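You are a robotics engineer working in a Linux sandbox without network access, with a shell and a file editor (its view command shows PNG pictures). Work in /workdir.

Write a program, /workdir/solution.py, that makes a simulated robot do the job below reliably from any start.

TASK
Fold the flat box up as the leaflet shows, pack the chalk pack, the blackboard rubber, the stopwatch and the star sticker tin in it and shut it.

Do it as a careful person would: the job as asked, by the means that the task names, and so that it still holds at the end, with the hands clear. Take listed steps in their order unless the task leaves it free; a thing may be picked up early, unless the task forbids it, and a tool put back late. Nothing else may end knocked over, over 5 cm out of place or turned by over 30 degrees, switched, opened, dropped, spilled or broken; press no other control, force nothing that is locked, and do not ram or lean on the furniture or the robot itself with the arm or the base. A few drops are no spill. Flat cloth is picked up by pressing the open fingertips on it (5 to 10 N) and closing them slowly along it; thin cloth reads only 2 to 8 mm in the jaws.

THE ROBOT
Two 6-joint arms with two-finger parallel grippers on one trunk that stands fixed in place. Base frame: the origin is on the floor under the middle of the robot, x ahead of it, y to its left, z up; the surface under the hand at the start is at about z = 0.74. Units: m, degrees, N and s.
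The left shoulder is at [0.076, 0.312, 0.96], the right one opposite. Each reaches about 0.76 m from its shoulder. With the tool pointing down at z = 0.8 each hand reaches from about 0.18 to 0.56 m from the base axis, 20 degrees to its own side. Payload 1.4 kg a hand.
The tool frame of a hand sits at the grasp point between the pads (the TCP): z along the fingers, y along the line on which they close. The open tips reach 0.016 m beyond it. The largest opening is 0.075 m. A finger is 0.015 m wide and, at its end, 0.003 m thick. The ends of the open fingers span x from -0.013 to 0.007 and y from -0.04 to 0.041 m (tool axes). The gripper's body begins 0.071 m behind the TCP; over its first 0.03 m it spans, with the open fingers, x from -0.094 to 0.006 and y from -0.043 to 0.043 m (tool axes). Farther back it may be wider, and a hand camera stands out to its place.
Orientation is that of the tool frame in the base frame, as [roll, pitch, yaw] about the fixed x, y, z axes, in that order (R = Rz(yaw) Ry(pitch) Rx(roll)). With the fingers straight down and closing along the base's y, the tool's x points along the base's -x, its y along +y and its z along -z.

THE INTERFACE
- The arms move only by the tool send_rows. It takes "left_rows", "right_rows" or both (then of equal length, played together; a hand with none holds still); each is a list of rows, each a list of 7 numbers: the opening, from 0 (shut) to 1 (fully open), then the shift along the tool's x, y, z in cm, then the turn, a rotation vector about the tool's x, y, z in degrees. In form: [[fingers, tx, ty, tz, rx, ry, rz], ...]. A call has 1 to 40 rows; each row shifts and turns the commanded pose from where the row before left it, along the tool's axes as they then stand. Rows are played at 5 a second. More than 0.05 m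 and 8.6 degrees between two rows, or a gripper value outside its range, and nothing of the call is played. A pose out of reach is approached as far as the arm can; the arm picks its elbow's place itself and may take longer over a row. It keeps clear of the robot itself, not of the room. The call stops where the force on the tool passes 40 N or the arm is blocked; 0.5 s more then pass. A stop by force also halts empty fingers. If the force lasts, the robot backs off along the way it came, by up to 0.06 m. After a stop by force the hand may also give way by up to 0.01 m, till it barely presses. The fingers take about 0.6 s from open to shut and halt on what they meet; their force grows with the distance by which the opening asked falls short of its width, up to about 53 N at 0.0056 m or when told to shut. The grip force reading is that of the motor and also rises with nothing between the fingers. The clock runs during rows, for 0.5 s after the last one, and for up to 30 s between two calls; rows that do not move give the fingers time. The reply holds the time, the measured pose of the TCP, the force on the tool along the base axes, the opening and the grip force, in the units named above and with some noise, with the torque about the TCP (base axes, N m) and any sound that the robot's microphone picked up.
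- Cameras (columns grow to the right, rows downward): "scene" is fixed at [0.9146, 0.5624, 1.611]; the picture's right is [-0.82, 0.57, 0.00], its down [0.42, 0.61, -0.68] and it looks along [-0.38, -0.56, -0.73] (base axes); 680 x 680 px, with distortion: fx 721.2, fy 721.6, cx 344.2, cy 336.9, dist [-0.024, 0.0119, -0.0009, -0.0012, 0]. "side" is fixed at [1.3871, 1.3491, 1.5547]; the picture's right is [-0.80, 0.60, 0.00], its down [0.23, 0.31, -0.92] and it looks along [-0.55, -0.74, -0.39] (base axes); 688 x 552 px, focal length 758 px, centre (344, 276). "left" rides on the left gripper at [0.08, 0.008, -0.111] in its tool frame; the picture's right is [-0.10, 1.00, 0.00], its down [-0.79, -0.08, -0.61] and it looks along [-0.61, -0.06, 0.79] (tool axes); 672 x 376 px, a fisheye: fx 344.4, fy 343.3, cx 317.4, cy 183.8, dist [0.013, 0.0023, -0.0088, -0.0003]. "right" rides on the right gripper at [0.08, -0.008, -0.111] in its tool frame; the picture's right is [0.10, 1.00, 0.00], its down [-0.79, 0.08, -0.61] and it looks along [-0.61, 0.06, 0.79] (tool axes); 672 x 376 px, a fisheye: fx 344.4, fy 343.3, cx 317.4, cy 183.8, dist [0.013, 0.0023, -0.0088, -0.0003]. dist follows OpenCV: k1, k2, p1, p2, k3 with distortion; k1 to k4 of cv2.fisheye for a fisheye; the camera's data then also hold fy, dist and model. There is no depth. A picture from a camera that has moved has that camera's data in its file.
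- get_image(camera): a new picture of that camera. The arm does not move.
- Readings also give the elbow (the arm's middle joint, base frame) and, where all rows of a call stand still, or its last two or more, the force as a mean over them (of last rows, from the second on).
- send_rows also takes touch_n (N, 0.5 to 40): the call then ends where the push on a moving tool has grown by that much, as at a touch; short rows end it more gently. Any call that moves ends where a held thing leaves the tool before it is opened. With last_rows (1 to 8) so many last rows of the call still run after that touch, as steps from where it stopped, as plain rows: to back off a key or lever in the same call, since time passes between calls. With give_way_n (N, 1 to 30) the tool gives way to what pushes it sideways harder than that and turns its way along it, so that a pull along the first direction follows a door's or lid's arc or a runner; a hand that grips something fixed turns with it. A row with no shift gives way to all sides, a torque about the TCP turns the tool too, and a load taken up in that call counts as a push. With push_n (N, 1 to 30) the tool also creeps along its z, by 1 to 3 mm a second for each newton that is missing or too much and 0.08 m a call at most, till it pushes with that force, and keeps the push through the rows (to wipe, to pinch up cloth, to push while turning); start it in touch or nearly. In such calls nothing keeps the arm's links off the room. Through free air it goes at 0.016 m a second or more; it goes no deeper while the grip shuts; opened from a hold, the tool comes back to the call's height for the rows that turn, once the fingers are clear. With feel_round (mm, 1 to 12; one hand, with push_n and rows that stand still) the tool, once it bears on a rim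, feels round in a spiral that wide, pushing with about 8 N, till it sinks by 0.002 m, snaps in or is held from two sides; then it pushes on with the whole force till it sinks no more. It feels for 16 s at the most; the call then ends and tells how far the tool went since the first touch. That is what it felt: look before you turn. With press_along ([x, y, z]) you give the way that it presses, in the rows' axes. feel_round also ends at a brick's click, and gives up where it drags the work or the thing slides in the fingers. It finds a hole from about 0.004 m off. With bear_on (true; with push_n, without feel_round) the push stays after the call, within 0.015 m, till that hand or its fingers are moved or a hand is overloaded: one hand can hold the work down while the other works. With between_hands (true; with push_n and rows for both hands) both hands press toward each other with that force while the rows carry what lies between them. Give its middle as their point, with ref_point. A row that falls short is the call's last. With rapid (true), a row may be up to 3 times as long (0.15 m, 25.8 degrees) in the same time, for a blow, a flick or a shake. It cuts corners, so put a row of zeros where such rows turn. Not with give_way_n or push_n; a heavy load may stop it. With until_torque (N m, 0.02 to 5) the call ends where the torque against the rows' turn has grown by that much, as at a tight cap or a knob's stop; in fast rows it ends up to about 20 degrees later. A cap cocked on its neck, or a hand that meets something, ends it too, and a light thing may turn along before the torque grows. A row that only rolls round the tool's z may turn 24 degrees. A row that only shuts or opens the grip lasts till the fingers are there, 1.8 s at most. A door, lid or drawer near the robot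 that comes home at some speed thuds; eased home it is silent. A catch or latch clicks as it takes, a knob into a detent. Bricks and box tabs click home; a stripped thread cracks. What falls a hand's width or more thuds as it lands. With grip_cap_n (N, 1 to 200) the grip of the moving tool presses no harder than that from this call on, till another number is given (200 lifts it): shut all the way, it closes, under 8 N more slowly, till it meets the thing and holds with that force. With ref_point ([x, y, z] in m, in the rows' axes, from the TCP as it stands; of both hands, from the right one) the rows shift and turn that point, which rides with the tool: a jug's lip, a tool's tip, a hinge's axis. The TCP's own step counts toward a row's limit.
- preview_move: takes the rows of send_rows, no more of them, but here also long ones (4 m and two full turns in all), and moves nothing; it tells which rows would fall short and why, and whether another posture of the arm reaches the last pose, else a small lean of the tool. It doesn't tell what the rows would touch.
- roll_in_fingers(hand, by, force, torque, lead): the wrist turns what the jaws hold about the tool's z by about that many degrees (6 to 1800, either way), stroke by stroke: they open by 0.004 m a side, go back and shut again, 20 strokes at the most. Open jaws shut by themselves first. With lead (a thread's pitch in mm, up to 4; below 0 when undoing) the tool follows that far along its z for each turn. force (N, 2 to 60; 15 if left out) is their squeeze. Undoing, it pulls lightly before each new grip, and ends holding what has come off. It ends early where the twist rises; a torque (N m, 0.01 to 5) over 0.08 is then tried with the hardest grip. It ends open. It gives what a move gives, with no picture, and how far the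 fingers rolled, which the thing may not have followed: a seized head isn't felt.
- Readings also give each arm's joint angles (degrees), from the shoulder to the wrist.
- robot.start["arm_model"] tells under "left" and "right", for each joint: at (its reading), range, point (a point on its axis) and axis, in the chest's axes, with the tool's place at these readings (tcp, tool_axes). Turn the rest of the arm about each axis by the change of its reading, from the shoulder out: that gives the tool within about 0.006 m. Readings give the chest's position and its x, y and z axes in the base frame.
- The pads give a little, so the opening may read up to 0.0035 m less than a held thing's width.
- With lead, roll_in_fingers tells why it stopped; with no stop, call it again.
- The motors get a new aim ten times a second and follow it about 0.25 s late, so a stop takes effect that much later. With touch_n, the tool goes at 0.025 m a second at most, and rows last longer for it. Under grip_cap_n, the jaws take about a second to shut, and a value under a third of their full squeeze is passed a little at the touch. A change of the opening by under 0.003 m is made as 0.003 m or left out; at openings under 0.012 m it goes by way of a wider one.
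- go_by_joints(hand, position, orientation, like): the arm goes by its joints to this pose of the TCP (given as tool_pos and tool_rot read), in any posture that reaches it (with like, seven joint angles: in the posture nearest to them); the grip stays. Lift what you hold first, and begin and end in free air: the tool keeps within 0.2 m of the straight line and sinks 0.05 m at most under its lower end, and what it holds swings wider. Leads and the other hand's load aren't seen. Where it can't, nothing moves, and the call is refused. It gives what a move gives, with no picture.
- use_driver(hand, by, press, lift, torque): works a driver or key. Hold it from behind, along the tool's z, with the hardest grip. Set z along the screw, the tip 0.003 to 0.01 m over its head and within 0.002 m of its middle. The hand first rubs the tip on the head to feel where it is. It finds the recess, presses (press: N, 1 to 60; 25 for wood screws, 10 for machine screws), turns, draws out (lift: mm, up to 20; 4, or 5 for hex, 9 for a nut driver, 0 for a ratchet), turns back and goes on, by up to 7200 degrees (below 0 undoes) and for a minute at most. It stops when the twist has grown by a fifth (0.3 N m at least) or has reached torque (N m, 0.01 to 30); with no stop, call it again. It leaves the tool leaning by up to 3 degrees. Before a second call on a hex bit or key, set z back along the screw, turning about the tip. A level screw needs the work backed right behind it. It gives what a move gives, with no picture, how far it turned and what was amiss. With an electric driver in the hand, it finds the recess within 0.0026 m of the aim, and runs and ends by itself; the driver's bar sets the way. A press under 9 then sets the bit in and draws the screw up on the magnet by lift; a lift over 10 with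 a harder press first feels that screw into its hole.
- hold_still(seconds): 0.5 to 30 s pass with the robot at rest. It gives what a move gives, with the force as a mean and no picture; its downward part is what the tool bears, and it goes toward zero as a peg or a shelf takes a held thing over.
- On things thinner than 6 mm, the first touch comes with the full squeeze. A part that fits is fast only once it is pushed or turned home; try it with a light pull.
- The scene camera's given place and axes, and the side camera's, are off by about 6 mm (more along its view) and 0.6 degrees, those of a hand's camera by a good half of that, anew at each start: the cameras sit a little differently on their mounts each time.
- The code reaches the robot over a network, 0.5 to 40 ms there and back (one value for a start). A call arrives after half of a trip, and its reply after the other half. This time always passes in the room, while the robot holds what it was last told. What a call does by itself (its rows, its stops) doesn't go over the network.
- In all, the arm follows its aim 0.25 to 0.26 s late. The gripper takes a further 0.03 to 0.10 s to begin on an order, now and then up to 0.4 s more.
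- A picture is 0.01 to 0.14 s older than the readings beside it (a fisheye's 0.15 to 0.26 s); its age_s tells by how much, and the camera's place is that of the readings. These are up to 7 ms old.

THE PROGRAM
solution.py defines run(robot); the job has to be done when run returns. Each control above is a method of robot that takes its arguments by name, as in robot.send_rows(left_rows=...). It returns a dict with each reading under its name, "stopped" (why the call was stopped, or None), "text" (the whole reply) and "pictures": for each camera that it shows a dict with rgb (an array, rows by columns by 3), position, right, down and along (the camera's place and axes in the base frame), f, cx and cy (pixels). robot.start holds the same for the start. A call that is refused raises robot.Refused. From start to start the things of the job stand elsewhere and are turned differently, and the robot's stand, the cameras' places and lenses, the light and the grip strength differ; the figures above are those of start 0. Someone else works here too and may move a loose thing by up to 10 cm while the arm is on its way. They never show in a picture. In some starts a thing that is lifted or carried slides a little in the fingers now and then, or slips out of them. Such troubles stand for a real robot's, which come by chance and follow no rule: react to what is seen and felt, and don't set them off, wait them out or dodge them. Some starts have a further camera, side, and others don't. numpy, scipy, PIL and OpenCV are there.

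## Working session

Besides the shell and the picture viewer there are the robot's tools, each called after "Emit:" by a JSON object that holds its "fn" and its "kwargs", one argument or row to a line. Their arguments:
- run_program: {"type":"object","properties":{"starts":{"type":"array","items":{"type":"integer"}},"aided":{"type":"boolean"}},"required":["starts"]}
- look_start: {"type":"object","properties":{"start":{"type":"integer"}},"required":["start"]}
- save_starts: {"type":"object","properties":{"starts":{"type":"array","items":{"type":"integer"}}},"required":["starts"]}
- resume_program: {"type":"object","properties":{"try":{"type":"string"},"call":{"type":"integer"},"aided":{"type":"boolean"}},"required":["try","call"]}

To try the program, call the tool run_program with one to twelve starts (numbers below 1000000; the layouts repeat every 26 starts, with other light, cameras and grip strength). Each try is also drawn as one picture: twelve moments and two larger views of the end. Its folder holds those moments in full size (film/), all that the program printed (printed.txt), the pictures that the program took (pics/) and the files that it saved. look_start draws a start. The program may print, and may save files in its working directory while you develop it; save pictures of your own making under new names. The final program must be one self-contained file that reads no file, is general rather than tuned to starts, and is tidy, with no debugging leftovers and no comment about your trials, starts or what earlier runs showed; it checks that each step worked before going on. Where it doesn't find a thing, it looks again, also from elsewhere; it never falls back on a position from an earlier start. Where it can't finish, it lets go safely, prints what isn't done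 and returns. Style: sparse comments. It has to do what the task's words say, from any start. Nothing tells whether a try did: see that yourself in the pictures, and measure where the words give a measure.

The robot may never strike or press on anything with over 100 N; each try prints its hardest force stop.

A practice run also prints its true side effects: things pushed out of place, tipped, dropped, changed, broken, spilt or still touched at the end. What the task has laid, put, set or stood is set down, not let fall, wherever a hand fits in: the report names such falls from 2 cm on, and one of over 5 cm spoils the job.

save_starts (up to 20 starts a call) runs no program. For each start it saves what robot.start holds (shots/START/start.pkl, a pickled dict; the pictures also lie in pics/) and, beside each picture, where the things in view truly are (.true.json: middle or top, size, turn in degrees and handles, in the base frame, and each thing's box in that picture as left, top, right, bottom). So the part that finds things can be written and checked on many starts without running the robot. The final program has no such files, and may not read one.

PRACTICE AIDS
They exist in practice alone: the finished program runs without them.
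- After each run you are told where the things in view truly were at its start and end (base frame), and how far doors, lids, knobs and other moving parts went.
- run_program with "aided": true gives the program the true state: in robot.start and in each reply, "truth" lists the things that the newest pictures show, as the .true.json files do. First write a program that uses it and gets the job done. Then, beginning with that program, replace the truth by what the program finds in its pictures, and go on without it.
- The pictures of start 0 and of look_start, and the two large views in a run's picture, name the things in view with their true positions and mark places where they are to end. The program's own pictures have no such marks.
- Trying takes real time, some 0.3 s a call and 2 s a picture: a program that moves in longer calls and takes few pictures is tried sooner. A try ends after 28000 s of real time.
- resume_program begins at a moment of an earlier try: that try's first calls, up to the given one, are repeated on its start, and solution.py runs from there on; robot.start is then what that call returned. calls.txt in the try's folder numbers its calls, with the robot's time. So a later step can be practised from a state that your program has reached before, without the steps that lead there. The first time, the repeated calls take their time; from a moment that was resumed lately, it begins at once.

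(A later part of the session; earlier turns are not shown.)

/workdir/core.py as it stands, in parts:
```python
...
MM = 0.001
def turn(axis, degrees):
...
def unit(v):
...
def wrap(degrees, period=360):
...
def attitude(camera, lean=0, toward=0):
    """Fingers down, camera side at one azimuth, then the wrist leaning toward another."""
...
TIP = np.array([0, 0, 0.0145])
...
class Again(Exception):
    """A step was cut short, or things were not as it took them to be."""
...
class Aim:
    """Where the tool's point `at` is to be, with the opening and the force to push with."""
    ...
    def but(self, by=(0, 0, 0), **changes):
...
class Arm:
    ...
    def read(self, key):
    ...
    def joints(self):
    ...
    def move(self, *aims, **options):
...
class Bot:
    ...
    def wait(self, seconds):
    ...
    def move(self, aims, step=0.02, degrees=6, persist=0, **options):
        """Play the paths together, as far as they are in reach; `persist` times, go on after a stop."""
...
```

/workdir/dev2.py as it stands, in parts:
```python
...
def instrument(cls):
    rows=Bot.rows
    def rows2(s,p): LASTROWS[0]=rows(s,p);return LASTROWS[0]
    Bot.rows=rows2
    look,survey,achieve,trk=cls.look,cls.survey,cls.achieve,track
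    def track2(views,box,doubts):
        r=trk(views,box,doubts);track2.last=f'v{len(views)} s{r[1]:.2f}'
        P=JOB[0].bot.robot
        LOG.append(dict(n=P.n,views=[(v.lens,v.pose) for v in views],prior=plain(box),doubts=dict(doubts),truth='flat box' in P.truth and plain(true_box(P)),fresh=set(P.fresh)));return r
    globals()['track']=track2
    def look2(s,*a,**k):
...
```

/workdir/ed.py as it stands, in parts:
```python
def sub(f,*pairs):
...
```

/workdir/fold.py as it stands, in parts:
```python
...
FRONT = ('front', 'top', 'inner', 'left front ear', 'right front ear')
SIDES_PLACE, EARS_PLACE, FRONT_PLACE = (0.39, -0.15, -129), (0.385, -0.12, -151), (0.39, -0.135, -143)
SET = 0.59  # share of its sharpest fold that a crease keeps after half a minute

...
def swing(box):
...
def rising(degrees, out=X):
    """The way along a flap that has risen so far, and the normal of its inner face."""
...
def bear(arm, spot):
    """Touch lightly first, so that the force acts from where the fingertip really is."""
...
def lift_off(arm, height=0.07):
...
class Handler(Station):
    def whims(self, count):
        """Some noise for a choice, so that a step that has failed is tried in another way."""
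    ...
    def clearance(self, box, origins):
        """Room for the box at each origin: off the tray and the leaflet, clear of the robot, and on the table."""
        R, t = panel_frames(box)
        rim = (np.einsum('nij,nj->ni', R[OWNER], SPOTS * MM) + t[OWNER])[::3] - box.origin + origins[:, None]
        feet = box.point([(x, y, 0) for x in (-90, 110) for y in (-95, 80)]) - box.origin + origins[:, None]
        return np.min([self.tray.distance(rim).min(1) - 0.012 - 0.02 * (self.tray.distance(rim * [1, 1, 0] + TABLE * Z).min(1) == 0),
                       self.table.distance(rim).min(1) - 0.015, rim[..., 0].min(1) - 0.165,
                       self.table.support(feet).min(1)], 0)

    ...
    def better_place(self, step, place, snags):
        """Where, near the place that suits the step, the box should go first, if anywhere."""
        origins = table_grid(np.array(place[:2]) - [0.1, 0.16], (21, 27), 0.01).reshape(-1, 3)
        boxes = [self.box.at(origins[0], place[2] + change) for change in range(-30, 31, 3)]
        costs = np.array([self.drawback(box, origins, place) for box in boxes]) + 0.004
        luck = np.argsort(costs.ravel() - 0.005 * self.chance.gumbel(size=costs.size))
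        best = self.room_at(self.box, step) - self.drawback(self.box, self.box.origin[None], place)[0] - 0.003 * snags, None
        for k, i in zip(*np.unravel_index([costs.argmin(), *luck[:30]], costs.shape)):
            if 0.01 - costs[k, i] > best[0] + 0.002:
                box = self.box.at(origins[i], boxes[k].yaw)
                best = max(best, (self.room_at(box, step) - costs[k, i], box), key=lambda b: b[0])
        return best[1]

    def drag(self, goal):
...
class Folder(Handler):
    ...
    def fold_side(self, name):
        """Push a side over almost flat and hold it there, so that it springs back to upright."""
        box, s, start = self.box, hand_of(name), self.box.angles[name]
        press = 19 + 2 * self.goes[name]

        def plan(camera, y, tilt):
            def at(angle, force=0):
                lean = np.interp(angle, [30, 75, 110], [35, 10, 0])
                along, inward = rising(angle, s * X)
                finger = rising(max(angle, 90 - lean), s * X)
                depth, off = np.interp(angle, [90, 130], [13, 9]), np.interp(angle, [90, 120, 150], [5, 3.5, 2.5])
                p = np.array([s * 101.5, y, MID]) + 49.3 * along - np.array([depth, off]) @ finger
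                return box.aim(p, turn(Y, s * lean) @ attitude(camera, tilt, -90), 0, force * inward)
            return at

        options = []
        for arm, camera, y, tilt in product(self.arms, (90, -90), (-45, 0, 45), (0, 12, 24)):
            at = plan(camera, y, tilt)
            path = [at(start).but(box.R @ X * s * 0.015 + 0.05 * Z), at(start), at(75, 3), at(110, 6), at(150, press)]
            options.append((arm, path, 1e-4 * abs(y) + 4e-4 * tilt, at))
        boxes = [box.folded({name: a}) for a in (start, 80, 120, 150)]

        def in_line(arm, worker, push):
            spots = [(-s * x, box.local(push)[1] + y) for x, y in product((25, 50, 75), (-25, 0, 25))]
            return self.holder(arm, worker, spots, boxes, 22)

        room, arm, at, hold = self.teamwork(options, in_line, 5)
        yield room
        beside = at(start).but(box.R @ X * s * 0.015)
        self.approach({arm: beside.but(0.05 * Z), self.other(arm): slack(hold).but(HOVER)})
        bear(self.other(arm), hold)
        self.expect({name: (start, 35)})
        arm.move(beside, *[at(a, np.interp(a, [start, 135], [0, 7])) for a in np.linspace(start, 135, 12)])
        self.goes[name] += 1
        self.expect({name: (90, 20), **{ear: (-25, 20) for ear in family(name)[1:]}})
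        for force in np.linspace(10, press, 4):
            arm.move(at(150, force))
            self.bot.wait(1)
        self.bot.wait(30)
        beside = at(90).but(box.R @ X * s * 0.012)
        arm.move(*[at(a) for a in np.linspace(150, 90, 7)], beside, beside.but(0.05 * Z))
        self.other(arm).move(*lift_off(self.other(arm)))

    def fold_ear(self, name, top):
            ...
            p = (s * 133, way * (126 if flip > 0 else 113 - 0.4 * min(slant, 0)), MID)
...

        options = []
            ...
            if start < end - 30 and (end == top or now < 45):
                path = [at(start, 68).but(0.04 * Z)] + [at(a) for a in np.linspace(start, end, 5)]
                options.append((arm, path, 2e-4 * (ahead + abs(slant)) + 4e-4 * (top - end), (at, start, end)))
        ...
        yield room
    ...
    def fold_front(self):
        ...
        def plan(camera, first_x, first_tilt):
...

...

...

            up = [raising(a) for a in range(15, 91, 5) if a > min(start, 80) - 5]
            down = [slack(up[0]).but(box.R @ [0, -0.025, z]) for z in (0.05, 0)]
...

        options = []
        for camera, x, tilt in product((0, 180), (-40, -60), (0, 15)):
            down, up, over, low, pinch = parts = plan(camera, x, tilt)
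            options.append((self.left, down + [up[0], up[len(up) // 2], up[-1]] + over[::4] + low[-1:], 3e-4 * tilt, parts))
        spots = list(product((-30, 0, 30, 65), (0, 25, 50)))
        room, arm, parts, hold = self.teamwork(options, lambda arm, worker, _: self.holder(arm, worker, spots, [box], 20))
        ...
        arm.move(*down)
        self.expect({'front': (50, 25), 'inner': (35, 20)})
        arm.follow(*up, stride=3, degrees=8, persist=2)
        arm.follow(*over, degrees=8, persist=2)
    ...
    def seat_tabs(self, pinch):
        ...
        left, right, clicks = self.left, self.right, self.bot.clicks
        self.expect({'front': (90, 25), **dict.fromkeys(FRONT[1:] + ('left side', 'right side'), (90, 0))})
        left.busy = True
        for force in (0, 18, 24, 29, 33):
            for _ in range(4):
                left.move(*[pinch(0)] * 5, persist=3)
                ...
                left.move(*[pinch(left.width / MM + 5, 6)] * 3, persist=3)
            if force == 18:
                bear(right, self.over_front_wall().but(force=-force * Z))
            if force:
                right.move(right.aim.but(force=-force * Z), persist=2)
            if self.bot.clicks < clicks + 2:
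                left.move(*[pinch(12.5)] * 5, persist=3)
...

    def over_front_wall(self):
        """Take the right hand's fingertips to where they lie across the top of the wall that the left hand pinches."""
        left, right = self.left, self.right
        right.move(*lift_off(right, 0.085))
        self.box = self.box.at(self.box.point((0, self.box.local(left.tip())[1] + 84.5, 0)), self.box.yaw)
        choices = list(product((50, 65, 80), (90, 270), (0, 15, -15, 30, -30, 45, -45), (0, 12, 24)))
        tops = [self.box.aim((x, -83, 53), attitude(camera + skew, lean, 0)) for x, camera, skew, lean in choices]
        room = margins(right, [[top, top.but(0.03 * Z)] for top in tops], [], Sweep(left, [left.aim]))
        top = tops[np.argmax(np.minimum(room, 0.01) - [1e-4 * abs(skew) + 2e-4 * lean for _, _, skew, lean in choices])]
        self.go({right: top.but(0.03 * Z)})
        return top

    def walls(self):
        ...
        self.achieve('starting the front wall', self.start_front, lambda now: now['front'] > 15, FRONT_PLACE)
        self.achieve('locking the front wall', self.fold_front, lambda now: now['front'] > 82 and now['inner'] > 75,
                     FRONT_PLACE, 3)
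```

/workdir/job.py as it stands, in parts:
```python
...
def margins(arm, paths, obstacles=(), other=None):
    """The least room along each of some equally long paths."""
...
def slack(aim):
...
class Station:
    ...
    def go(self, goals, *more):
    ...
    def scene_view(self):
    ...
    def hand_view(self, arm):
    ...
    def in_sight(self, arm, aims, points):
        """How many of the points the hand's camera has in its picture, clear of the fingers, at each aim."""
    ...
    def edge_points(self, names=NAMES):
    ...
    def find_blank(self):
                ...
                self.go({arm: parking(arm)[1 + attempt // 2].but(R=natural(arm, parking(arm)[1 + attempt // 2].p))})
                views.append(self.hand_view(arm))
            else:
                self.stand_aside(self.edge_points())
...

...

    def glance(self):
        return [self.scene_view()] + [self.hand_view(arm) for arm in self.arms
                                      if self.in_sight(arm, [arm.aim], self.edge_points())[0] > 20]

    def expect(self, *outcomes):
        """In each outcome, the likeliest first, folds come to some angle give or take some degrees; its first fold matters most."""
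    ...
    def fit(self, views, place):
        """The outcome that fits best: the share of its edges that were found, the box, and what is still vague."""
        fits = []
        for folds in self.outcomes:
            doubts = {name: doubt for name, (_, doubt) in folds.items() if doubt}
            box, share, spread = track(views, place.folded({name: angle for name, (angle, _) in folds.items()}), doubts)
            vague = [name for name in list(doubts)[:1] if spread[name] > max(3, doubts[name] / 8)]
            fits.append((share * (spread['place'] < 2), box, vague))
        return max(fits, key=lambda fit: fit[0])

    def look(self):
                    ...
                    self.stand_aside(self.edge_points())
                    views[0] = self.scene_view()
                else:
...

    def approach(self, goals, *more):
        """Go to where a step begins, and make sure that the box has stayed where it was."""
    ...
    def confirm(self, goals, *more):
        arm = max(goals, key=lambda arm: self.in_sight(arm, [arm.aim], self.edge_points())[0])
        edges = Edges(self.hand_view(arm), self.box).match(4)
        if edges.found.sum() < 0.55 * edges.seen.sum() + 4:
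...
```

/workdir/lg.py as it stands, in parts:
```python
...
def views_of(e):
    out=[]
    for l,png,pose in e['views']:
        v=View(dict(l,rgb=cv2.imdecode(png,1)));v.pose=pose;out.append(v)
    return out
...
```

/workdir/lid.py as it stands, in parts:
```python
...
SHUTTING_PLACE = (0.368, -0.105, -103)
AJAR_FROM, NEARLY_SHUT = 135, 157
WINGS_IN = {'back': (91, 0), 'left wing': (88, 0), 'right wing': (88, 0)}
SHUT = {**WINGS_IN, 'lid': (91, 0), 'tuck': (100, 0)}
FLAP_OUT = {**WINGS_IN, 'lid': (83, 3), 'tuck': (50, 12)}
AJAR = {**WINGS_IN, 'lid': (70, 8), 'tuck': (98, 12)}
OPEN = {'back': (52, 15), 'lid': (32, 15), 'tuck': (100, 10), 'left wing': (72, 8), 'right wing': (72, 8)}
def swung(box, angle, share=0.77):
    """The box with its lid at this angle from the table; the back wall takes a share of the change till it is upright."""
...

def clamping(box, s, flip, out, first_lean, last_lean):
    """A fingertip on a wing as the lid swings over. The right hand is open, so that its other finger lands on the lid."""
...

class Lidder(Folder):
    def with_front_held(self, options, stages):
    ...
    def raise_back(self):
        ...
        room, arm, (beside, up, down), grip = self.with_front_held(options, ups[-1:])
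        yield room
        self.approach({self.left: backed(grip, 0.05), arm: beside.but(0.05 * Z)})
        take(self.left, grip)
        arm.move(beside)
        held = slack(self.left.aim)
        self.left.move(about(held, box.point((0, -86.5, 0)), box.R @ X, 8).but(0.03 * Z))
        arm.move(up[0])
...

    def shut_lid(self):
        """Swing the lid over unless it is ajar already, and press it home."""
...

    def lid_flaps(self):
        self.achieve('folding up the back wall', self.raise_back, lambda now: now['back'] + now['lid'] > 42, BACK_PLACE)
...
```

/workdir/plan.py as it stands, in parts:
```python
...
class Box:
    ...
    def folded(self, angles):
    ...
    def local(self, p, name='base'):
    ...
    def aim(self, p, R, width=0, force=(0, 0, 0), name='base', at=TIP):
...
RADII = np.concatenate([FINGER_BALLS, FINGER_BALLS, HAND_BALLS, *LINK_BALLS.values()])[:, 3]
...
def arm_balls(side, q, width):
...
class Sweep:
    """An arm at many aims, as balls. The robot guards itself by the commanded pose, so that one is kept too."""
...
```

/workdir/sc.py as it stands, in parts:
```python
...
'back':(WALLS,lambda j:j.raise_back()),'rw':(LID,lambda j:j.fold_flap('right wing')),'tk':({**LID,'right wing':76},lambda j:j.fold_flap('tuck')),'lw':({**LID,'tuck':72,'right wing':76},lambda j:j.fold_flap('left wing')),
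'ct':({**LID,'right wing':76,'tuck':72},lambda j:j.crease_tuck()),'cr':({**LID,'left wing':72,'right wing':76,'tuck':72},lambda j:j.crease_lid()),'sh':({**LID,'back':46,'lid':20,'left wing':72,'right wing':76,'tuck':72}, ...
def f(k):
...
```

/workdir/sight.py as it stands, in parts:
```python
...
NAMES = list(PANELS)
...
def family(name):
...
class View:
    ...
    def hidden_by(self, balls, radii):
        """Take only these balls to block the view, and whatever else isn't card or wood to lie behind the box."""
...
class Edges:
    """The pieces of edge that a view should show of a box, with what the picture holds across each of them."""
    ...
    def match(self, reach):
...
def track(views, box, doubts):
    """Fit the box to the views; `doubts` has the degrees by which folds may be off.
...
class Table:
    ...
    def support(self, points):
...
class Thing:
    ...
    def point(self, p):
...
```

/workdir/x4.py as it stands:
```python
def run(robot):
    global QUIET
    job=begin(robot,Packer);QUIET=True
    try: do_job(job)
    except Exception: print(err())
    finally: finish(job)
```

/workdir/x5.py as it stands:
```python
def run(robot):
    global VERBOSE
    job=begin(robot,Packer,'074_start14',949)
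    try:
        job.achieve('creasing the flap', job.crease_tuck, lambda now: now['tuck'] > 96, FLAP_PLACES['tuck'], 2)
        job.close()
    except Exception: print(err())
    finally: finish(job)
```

```bash
cd /workdir; export OMP_NUM_THREADS=1 OPENBLAS_NUM_THREADS=1; cp lid.py bak/lid_082.py; python - <<'E'
from ed import sub
sub('job.py',
("""    def glance(self):
        return [self.scene_view()] + [self.hand_view(arm) for arm in self.arms
                                      if self.in_sight(arm, [arm.aim], self.edge_points())[0] > 20]
""","""    def box_view(self, arm=None):
        view = self.hand_view(arm) if arm else self.scene_view()
        balls = np.concatenate([arm_balls(own.side, own.joints(), np.array(own.width)) for own in self.arms])
        return view.hidden_by(balls, np.tile(RADII, 2) + 0.025)

    def glance(self):
        return [self.box_view()] + [self.box_view(arm) for arm in self.arms
                                    if self.in_sight(arm, [arm.aim], self.edge_points())[0] > 20]
"""),
("""        for folds in self.outcomes:
""","""        for rank, folds in enumerate(self.outcomes):
"""),
("box, share, spread = track(","box, score, share, spread = track("),
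("""            fits.append((share * (spread['place'] < 2), box, vague))
        return max(fits, key=lambda fit: fit[0])
""","""            fits.append((score - 2 * rank, share * (spread['place'] < 2), box, vague))
        best, share, box, vague = max(fits, key=lambda fit: fit[0])
        rivals = [rival for score, _, rival, _ in fits if score > best - 6]
        return share, box, vague + [name for name in NAMES if any(abs(rival.angles[name] - box.angles[name]) > 20 for rival in rivals)]
"""),
("views[0] = self.scene_view()","views[0] = self.box_view()"),
("""                        views.append(self.hand_view(arm))
        raise""","""                        views.append(self.box_view(arm))
        raise"""),
("Edges(self.hand_view(arm), self.box).match(4)","Edges(self.box_view(arm), self.box).match(4)"))
sub('dev2.py',("s{r[1]:.2f}'","s{r[2]:.2f}'"),
("views=[(v.lens,v.pose) for v in views]","views=[(v.lens,v.pose) for v in views],balls=[getattr(v,'balls',None) for v in views]"),
("    rows=Bot.rows\n","    hb=View.hidden_by;View.hidden_by=lambda v,*b:(setattr(v,'balls',b),hb(v,*b))[1]\n    rows=Bot.rows\n"))
sub('lg.py',("""    for l,png,pose in e['views']:
        v=View(dict(l,rgb=cv2.imdecode(png,1)));v.pose=pose;out.append(v)""","""    for i,(l,png,pose) in enumerate(e['views']):
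        v=View(dict(l,rgb=cv2.imdecode(png,1)));v.pose=pose;out.append(v.hidden_by(*e['balls'][i]) if e.get('balls') and e['balls'][i] else v)"""))
sub('fold.py',
("""        self.table.support(feet).min(1)], 0)""","""        self.table.support(feet).min(1)], 0)"""),
("""        feet = box.point([(x, y, 0) for x in (-90, 110) for y in (-95, 80)]) - box.origin + origins[:, None]
""","""        spots = product((-75, 75), (-55, 55)) if box.angles['inner'] > 80 else product((-90, 110), (-95, 80))
        feet = box.point([(*spot, 0) for spot in spots]) - box.origin + origins[:, None]
"""),
("""            if 0.01 - costs[k, i] > best[0] + 0.002:
                box = self.box.at(origins[i], boxes[k].yaw)
""","""            box = self.box.at(origins[i], boxes[k].yaw)
            step_size = np.hypot(np.linalg.norm(box.origin - self.box.origin) / 0.014, wrap(box.yaw - self.box.yaw) / 5)
            if 0.01 - costs[k, i] > best[0] + 0.002 and step_size > 1:
"""),
# sides: start low, dwell, alternative outcome
("""        press = 19 + 2 * self.goes[name]
""","""        low, press = max(start - 22, 15), 19 + 2 * self.goes[name]
"""),
("path = [at(start).but(box.R @ X * s * 0.015 + 0.05 * Z), at(start), at(75, 3)","path = [at(low).but(box.R @ X * s * 0.015 + 0.05 * Z), at(low), at(75, 3)"),
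("beside = at(start).but(box.R @ X * s * 0.015)\n        self.approach({arm: beside.but(0.05 * Z)","beside = at(low).but(box.R @ X * s * 0.015)\n        self.approach({arm: beside.but(0.06 * Z)"),
("""        arm.move(beside, *[at(a, np.interp(a, [start, 135], [0, 7])) for a in np.linspace(start, 135, 12)])
""","""        arm.move(beside)
        arm.move(*[at(a, np.interp(a, [start, 135], [0, 7])) for a in np.linspace(low, 135, 14)])
"""),
("""        self.expect({name: (90, 20), **{ear: (-25, 20) for ear in family(name)[1:]}})
""","""        ears = family(name)[1:]
        self.expect({name: (90, 20), **dict.fromkeys(ears, (-30, 20))}, {name: (35, 15), **dict.fromkeys(ears, (0, 0))})
"""),
("path = [at(start, 68).but(0.04 * Z)] + [at(a)","path = [at(start, 68).but(0.04 * Z), at(start, 68)] + [at(a)"),
("if a > min(start, 80) - 5]","if a > start - 25]"),
("""        self.expect({'front': (90, 25), **dict.fromkeys(FRONT[1:] + ('left side', 'right side'), (90, 0))})
        left.busy = True
""","""        left.busy = True
        self.expect(LOCKED, SPRUNG, UNLOCKED)
"""),
("""            if force == 18:
                bear(right, self.over_front_wall().but(force=-force * Z))
            if force:
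                right.move(right.aim.but(force=-force * Z), persist=2)
""","""            if left.width < 0.005:
                raise Again('the front wall is not between the fingers')
            if force == 18:
                right.move(*lift_off(right, 0.085))
                self.box = self.box.at(self.box.point((0, self.box.local(left.tip())[1] + 84.5, 0)), self.box.yaw)
                top = self.wall_top(left.aim)[0]
                self.go({right: slack(top).but(0.03 * Z)})
                bear(right, top.but(force=-8 * Z))
            if force:
                with suppress(Short):
                    right.move(right.aim.but(force=-force * Z), persist=2)
"""),
("""    def over_front_wall(self):
        \"\"\"Take the right hand's fingertips to where they lie across the top of the wall that the left hand pinches.\"\"\"
        left, right = self.left, self.right
        right.move(*lift_off(right, 0.085))
        self.box = self.box.at(self.box.point((0, self.box.local(left.tip())[1] + 84.5, 0)), self.box.yaw)
""","""    def wall_top(self, pinch):
        \"\"\"How the right hand can best press on the front wall that the left hand pinches, and its room.\"\"\"
"""),
("attitude(camera + skew, lean, 0)) for x","attitude(camera + skew, lean, 0), 0, -28 * Z) for x"),
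("""        room = margins(right, [[top, top.but(0.03 * Z)] for top in tops], [], Sweep(left, [left.aim]))
        top = tops[np.argmax(np.minimum(room, 0.01) - [1e-4 * abs(skew) + 2e-4 * lean for _, _, skew, lean in choices])]
        self.go({right: top.but(0.03 * Z)})
        return top
""","""        room = margins(self.right, [[top, slack(top).but(0.03 * Z)] for top in tops], [], Sweep(self.left, [pinch]))
        best = np.argmax(np.minimum(room, 0.01) - [1e-4 * abs(skew) + 2e-4 * lean for _, _, skew, lean in choices])
        return tops[best], room[best]
"""),
("""        yield room
        down, up, over, low, pinch = parts
""","""        down, up, over, low, pinch = parts
        yield min(room, self.wall_top(pinch(0))[1])
"""),
("""        self.expect({'front': (50, 25), 'inner': (35, 20)})
""","""        self.goes['front'] += 1
        self.expect(SPRUNG, UNLOCKED)
"""),
("""SET = 0.59""","""LOCKED = dict.fromkeys(FRONT + ('left side', 'right side'), (90, 0))
SPRUNG = {**LOCKED, 'front': (60, 15), 'inner': (40, 15), 'left front ear': (83, 8), 'right front ear': (83, 8)}
UNLOCKED = {**SPRUNG, 'front': (30, 15), 'inner': (0, 0)}
SET = 0.59"""),
("""lambda now: now['front'] > 82 and now['inner'] > 75,
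                     FRONT_PLACE, 3)""","""
                     lambda now: now['inner'] > 80 and (self.bot.clicks > 1 or self.goes['front'] > 2), FRONT_PLACE)"""))
s=open('fold.py').read().replace("self.fold_front, \n","self.fold_front,\n");open('fold.py','w').write(s)
s=open('lid.py').read()
a,b=s.index('def clamping'),s.index('class Lidder')
s=s[:a]+'''def astride(box, first_lean, last_lean):
    """The right hand astride the lid's edge: one fingertip behind the lid, the other so far out and ahead of it."""
    def at(angle, out, ahead, force=(0, 0, 0)):
        lean, width = np.interp(angle, [60, 115], [first_lean, last_lean]), np.hypot(out, ahead) * MM
        R = box.R @ turn(Y, 12) @ turn(X, lean) @ attitude(180 + np.degrees(np.arctan2(out, ahead)))
        down = -box.R @ rising(max(angle, 90 + lean), Y)[0] * np.interp(angle, [60, 100, POISED, 150], DEPTHS) * MM
        return Aim(swung(box, angle).point((68, 298.5, 0), 'lid') + down, R, width, box.R @ force, TIP + (0.007, width / 2, 0))
    return at


def on_left_wing(box, flip, out, lean):
    """The left hand's shut fingertips on the outer face of the left wing."""
    def at(angle, wing, force=0):
        z = box.R @ unit(np.r_[np.tan(np.radians([out, lean])), -1])
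        x = unit(np.cross(box.R @ X, z)) * flip
        tip = swung(box, angle).folded({'left wing': wing}).point((-117, 250, -2.5), 'left wing')
        return Aim(tip, np.column_stack([x, np.cross(z, x), z]), 0, box.R @ X * force)
    return at


'''+s[b:]
a,b=s.index('    def shut_lid'),s.index('    def lid_flaps')
s=s[:a]+'''    def roomiest(self, arm, options, path, other=None):
        """Of (cost, way) pairs, the way whose path leaves most room, and that room."""
        room = margins(arm, [path(way) for _, way in options], self.around, other)
        best = np.argmax(np.minimum(room, 0.02) - [cost for cost, _ in options] + self.whims(len(room)))
        return options[best][1], room[best]

    def shut_lid(self):
        """Push the lid over with a fingertip while two others keep its wings in, and press it home."""
        box, left, right, start = self.box, self.left, self.right, swing(self.box)
        angles = np.linspace(POISED, NEARLY_SHUT, 6)
        push, room = self.roomiest(
            right, [(1e-4 * (a + 2 * b), astride(box, a, b)) for a, b in product((0, 12, 24), (0, 10))],
            lambda at: [at(start - 6, 52, 30).but(0.06 * Z), at(start - 6, 52, 30), at(90, 52, 30), at(POISED, 52, 30),
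                        *[at(a, 29, 34) for a in angles[::5]], at(182, 50, 0, -20 * Z)])
        pushing = Sweep(right, [push(a, 29, 34) for a in angles[::5]])
        wing, wing_room = self.roomiest(
            left, [(1e-4 * (out + lean), on_left_wing(box, flip, out, lean)) for flip, out, lean in product((1, -1), (15, 25), (0, 15, 30))],
            lambda at: [at(POISED, 74).but(-0.03 * box.R @ X), *[at(a, 92, 4) for a in angles[::5]]], pushing)
        yield min(room, wing_room)
        behind = push(start - 6, 52, 30)
        self.approach({right: behind.but(0.06 * Z), left: wing(POISED, 74).but(-0.035 * box.R @ X)})
        right.move(behind)
        self.expect(OPEN)
        for a in np.linspace(start, POISED, 6):
            right.move(push(a, 52, 30, (0, -1.0 * (a > start), 0)))
        self.bot.move({right: [push(POISED, 40, 32, (0, -1, 0))], left: [wing(POISED, 74)]})
        for a in angles:
            ahead = np.interp(a, [POISED, NEARLY_SHUT], [32, 40])
            self.bot.move({right: [push(a, 29, ahead, np.array([-4, 0, 0]) + rising(a, Y)[1] * 1.0)], left: [wing(a, 95, 4)]})
        away = slack(left.aim)
        self.bot.move({right: [push(NEARLY_SHUT + 3, 40, 36, -2 * Z), push(NEARLY_SHUT + 5, 52, 0, -3 * Z)],
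                       left: [away.but(-0.03 * box.R @ X), away.but(box.R @ [-0.06, 0, 0.02])]})
        self.expect(SHUT, FLAP_OUT, AJAR, OPEN)
        for a, weight in ((166, 5), (171, 8), (176, 12), (182, 20)):
            right.move(push(a, 52, 0, -weight * Z), step=0.004)
        self.bot.wait(15)
        right.move(*lift_off(right))

'''+s[b:]
s=s.replace("AJAR_FROM, NEARLY_SHUT = 135, 157","POISED, NEARLY_SHUT = 118, 157\nDEPTHS = 55, 55, 55, 58")
open('lid.py','w').write(s)
E
sed -i "s/'cr':({\*\*LID,[^)]*j.crease_lid()),//; s/'sh':({\*\*LID,'back':46,'lid':20/'sh':({**LID,'back':33,'lid':5/" sc.py; python sc.py sh
```

```text
sh
  -70 |-107 -71 -44 -27 |-232-196-169-151 |-366-330-303-285
  -85 |  39  50  50  51 | -82 -61 -49 -46 |-209-188-176-173
 -100 |  23  26  29  30 |  49  47  42  28 | -37 -28 -29 -39
 -115 |  13  14  11  11 |  21  30  22  28 |  37  34  25  46
 -130 | -22  -4  -3  -5 | -11   6  13  11 |  -2  13  30  28
```

```bash
cd /workdir && ls && cat mk.sh && wc -l core.py plan.py sight.py job.py fold.py lid.py pack.py main.py dev2.py x4.py x5.py && cat core.py
```

```text
a1.py
a2.py
a3.py
bak
cal0.py
cal1.py
cal14.pkl
cal14b.pkl
cal2.py
core.py
dbg1.py
dev.py
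dev2.py
devbot.py
e1.py
e10.py
e11.py
e12.py
e13.py
e2.py
e3.py
e4.py
e5.py
e6.py
e7.py
e8.py
e9.py
ed.py
f.sh
fit0.py
fit1.py
fit14.pkl
fitcol.py
fitcol2.py
fitcol3.py
fold.py
g.sh
job.py
kin0.py
lay.py
lg.py
lg2.py
lg3.py
lg4.py
lg5.py
lib0.py
lib1.py
lid.py
main.py
mk.sh
mock.py
mock2.py
mos.py
old_core.py
old_plan.py
p1.py
pack.py
pics
places.py
plan.py
runs
sc.py
sc2.py
scan1.py
scan2.py
scan3.py
scan4.py
scan5.py
scan6.py
sheet.py
shots
show.py
sight.py
solution.py
st1.py
start0
steps.py
t1.py
t2.py
t3.py
t4.py
t5.py
t6.py
t7.py
t8.py
t9.py
tl.py
v
vt.py
x1.py
x2.py
x3.py
x4.py
x5.py
#!/bin/bash
cd /workdir; cat core.py plan.py sight.py job.py fold.py lid.py pack.py main.py dev2.py $1.py > solution.py
   303 core.py
   236 plan.py
   508 sight.py
   267 job.py
   509 fold.py
   215 lid.py
   287 pack.py
    23 main.py
   118 dev2.py
     6 x4.py
     8 x5.py
  2480 total
import copy
import heapq
import re
from collections import Counter
from contextlib import suppress
from itertools import product

import numpy as np
import cv2
from scipy import ndimage
from scipy.optimize import least_squares
from scipy.spatial.transform import Rotation

X, Y, Z = np.eye(3)
MM = 0.001


def turn(axis, degrees):
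    return spin(np.asarray(axis, float) * np.radians(degrees))


def spin(v):
    return cv2.Rodrigues(np.asarray(v, float))[0]


def unspin(R):
    return Rotation.from_matrix(R).as_rotvec()


def unit(v):
    return v / np.linalg.norm(v, axis=-1, keepdims=True)


def heading(degrees):
    return np.array([np.cos(np.radians(degrees)), np.sin(np.radians(degrees)), 0])


def wrap(degrees, period=360):
    return (degrees + period / 2) % period - period / 2


def attitude(camera, lean=0, toward=0):
    """Fingers down, camera side at one azimuth, then the wrist leaning toward another."""
    upright = np.column_stack([heading(camera), heading(camera - 90), -Z])
    return turn(heading(toward + 90), lean) @ upright


# ---------------------------------------------------------------- arm model

LOW = np.radians([-148, -88, 2, -88, 2, -118])
HIGH = np.radians([173, 118, 175, 88, 178, 118])
UPPER, FORE, CRANK = 0.264, np.hypot(0.245, 0.06), np.arctan2(0.06, 0.245)
WRIST = np.array([0.044, 0, 0.1663])
STIFFNESS = np.array([80, 80, 80, 20, 12, 12.0])
BACKLASH = np.radians([0.2, 0.7, 0.5, 0.3, 0.35, 0.35])
TIP = np.array([0, 0, 0.0145])
SPAN = 0.075


def forward(side, q):
    """TCP, tool axes, and a point on and the axis of each joint; side is 1 for the left arm."""
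    q = np.moveaxis(q, -1, 0)[..., None]
    out = X * np.cos(q[0]) - side * Y * np.sin(q[0])
    across = Y * np.cos(q[0]) + side * X * np.sin(q[0])

    def link(pitch):
        return out * np.cos(pitch) - Z * np.sin(pitch)

    base = 0 * out + [0.06, 0.3 * side, 0.96]
    shoulder = base + 0.02 * out
    elbow = shoulder + UPPER * link(q[1] - np.pi / 2)
    knuckle = elbow + FORE * link(q[1] + q[2] - np.pi / 2 - CRANK)
    pitch = q[1] + q[2] + q[3] - np.pi / 2
    ahead, under = link(pitch), link(pitch + np.pi / 2)
    wrist = knuckle + 0.074 * ahead
    z = ahead * np.sin(q[4]) - side * across * np.cos(q[4])
    y = across * np.sin(q[4]) + side * ahead * np.cos(q[4])
    c, s = np.cos(q[5]), -side * np.sin(q[5])
    R = np.stack([c * under + s * y, c * y - s * under, z], -1)
    points = np.stack([base, shoulder, elbow, knuckle, wrist, wrist], -2)
    axes = np.stack([0 * out - side * Z, across, across, across, -side * under, -side * z], -2)
    return wrist + R @ WRIST, R, points, axes


def inverse(side, p, R):
    """Joint angles and the margin in degrees to the nearest limit, for any stack of poses."""
    d = p - R @ WRIST - [0.06, 0.3 * side, 0.96]
    azimuth = np.arctan2(d[..., 1], d[..., 0])
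    out = np.stack([np.cos(azimuth), np.sin(azimuth), 0 * azimuth], -1)
    across = np.stack([-out[..., 1], out[..., 0], 0 * azimuth], -1)
    x, z = R[..., 0], R[..., 2]
    pitch = np.arctan2(-z[..., 2], (z * out).sum(-1))
    r = np.hypot(d[..., 0], d[..., 1]) - 0.02 - 0.074 * np.cos(pitch)
    h = d[..., 2] + 0.074 * np.sin(pitch)
    cosine = (r * r + h * h - UPPER ** 2 - FORE ** 2) / (2 * UPPER * FORE)
    bend = np.arccos(np.clip(cosine, -1, 1))
    lift = np.arctan2(r, h) - np.arctan2(FORE * np.sin(bend), UPPER + FORE * np.cos(bend))
    under = -out * np.sin(pitch)[..., None] - Z * np.cos(pitch)[..., None]
    roll = np.arctan2((np.cross(z, under) * x).sum(-1), (under * x).sum(-1))
    q = np.stack([-side * azimuth, lift, bend + CRANK, pitch + np.pi / 2 - lift - bend - CRANK,
                  np.arccos(np.clip(-side * (z * across).sum(-1), -1, 1)), -side * roll], -1)
    margin = np.degrees(np.minimum(q - LOW, HIGH - q).min(-1))
    stretch = np.where(cosine < 1, np.degrees(bend) - 20, -20 - 200 * (cosine - 1))
    return q, np.minimum(margin, stretch)


def push_torques(side, q, point, force):
    _, _, points, axes = forward(side, q)
    return (np.cross(point[..., None, :] - points, force[..., None, :]) * axes).sum(-1)


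def weight_torques(side, q):
    p, R, points, axes = forward(side, q)
    centres = np.concatenate([(points[..., 1:5, :] + points[..., 2:, :]) / 2, (p + R @ [-0.04, 0, -0.09])[..., None, :]], -2)
    levers = (np.cross(centres[..., None, :, :] - points[..., None, :], -Z) * axes[..., None, :]).sum(-1)
    return np.triu(levers, -1) @ (9.81 * np.array([1.3, 1.0, 0.45, 0.4, 0.8]))


class GiveUp(Exception):
    pass


    """A step was cut short, or things were not as it took them to be."""


class Short(Again):
    """The robot would not go all the way."""


class Aim:
    """Where the tool's point `at` is to be, with the opening and the force to push with."""

    def __init__(self, p, R, width=0.0, force=(0, 0, 0), at=TIP):
        self.p, self.R, self.width = np.array(p, float), R, width
        self.force, self.at = np.array(force, float), np.array(at, float)

    @property
    def tcp(self):
        return self.p - self.R @ self.at

    def but(self, by=(0, 0, 0), **changes):
        fields = dict(vars(self), **changes)
        return Aim(**dict(fields, p=fields['p'] + np.asarray(by)))

    def toward(self, goal, step, degrees):
        start = self.tcp + self.R @ goal.at
        w = unspin(self.R.T @ goal.R)
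        n = int(np.ceil(max(np.linalg.norm(goal.p - start) / step, np.degrees(np.linalg.norm(w)) / degrees,
                            np.linalg.norm(goal.force - self.force) / 6, 0.5)))
        return [Aim(start + (goal.p - start) * t, self.R @ spin(w * t), self.width + (goal.width - self.width) * t,
                    self.force + (goal.force - self.force) * t, goal.at) for t in np.arange(1, n + 1) / n]


def camera_pose(picture):
    return np.array(picture['position']), np.column_stack([picture[k] for k in ('right', 'down', 'along')])


class Arm:
    def __init__(self, bot, name):
        self.bot, self.name = bot, name
        self.side = 1 if name == 'left' else -1
        self.busy, self.load = False, np.zeros((0, 3))  # the load's outline in the tool's axes
        self.errors = np.zeros(18)  # joint offsets, the camera's shift and turn, the joints' sag per N m
        self.adopt(self.width)
        picture = bot.reply.get('pictures', {}).get(name)
        if picture:
            (p, R), (position, axes) = self.read_pose(), camera_pose(picture)
            self.mount = R.T @ (position - p), R.T @ axes

    def read(self, key):
        return np.array(self.bot.reply[f'{self.name}_{key}'])

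    @property
    def width(self):
        return float(self.read('grip_width'))

    def read_pose(self):
        return self.read('tool_pos'), Rotation.from_euler('xyz', self.read('tool_rot'), degrees=True).as_matrix()

    def joints(self):
        return inverse(self.side, *self.read_pose())[0]

    def offsets(self, q):
        return self.errors[:6] + self.errors[12:] * weight_torques(self.side, q)

    def pose(self):
        q = self.joints()
        return forward(self.side, q + self.offsets(q))[:2]

    def joints_of(self, camera):
        R = camera[1] @ self.mount[1].T
        return inverse(self.side, camera[0] - R @ self.mount[0], R)[0]

    def mounted(self, errors):
        return self.mount[0] + errors[6:9], spin(errors[9:12]) @ self.mount[1]

    def camera(self, q, errors):
        p, R = forward(self.side, q + errors[:6] + errors[12:] * weight_torques(self.side, q))[:2]
        position, axes = self.mounted(errors)
        return p + R @ position, R @ axes

    def tip(self, at=TIP):
        p, R = self.pose()
        return p + R @ at

    def adopt(self, width):
        """Take the measured pose as the commanded one, as the robot does after a stop."""
        self.q, self.slack, self.bias = self.joints(), np.zeros(6), np.zeros(6)
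        self.command = self.read_pose()
        self.aim = Aim(self.tip(), self.pose()[1], width)

    def motor_joints(self, q):
        return q - self.offsets(q - self.errors[:6])

    def command_for(self, aim):
        true = inverse(self.side, aim.tcp, aim.R)[0]
        q = self.motor_joints(true)
        self.slack = np.clip(self.slack + (q - self.q) / np.radians(0.25), -1, 1)
        self.q, self.aim = q, aim
        torques = push_torques(self.side, true, aim.p, aim.force)
        q = q + self.slack * BACKLASH + self.bias + torques / STIFFNESS
        return forward(self.side, q + np.clip(np.clip(q, LOW, HIGH) - q, -0.12, 0.12))[:2]

    def trace(self, aims, step, degrees):
        path = [self.aim]
        for aim in aims:
            path += path[-1].toward(aim, step, degrees)
        return path[1:]

    def move(self, *aims, **options):
        self.bot.move({self: aims}, **options)

    def follow(self, *aims, stride=2, most=8, **options):
        """Move in short calls, leaning against whatever holds the soft joints back, by up to `most` N."""
        cap = most * np.array([0.5, 0.5, 0.4, 0.25, 0.18, 0.06]) / STIFFNESS
        for i in range(0, len(aims), stride):
            self.move(*aims[i:i + stride], **options)
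            self.bias = np.clip(self.bias + 0.7 * (self.q - self.joints()), -cap, cap)

    def relax(self):
        self.bias = np.zeros(6)


class Bot:
    def __init__(self, robot):
        self.robot, self.reply, self.clicks = robot, robot.start, 0
        self.left, self.right = Arm(self, 'left'), Arm(self, 'right')

    def call(self, control, **arguments):
        reply = getattr(self.robot, control)(**arguments)
        self.clicks += ' '.join(re.findall('heard.*', reply['text'])).count('click')
        if 'left_tool_pos' in reply:
            self.reply = reply
        return reply

    def wait(self, seconds):
        while seconds >= 0.5:
            self.call('hold_still', seconds=float(min(seconds, 30)))
            seconds -= 30

    def rows(self, paths):
        """Per row, each arm's numbers and the state that they leave it in."""
        rows = []
        for i in range(max(map(len, paths.values()))):
            goals = {arm: arm.command_for(path[min(i, len(path) - 1)]) for arm, path in paths.items()}
            steps = {arm: (p - arm.command[0], unspin(arm.command[1].T @ R)) for arm, (p, R) in goals.items()}
            n = int(np.ceil(max(max(np.linalg.norm(d) / 0.048, np.linalg.norm(w) / 0.145, 1) for d, w in steps.values())))
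            for _ in range(n):
                rows.append({})
                for arm, (d, w) in steps.items():
                    p, R = arm.command
                    grip = float(np.clip(arm.aim.width / SPAN, 0, 1))
                    arm.command = p + d / n, R @ spin(w / n)
                    rows[-1][arm] = [grip, *(100 * R.T @ d / n).tolist(), *np.degrees(w / n).tolist()], dict(vars(arm))
        return rows

    def move(self, aims, step=0.02, degrees=6, persist=0, **options):
        """Play the paths together, as far as they are in reach; `persist` times, go on after a stop."""
        def named(rows):
            return {f'{arm.name}_rows': [row[arm][0] for row in rows] for arm in aims}

        played = {arm: (None, dict(vars(arm))) for arm in aims}
        rows = self.rows({arm: arm.trace(path, step, degrees) for arm, path in aims.items()})
        for i in range(0, len(rows), 40):
            part = rows[i:i + 40]
            text = self.call('preview_move', **named(part))['text']
            short = [int(n) for n in re.findall(r'fall short\D*(\d+)', text)]
            part = part[:max(min(short) - 1, 0)] if short else part
            if part:
                played = part[-1]
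                stopped = self.call('send_rows', **named(part), **options)['stopped']
                if stopped:
                    goals = {arm: [arm.aim] for arm in (self.left, self.right) if arm.busy or arm in aims}
                    for arm in self.left, self.right:
                        arm.adopt((played[arm][1]['aim'] if arm in aims else arm.aim).width)
                    if persist:
                        return self.move(goals, step, degrees, persist - 1, **options)
                    raise Again(stopped)
            if short:
                for arm in aims:
                    vars(arm).update(played[arm][1])
                raise Short(text)
```

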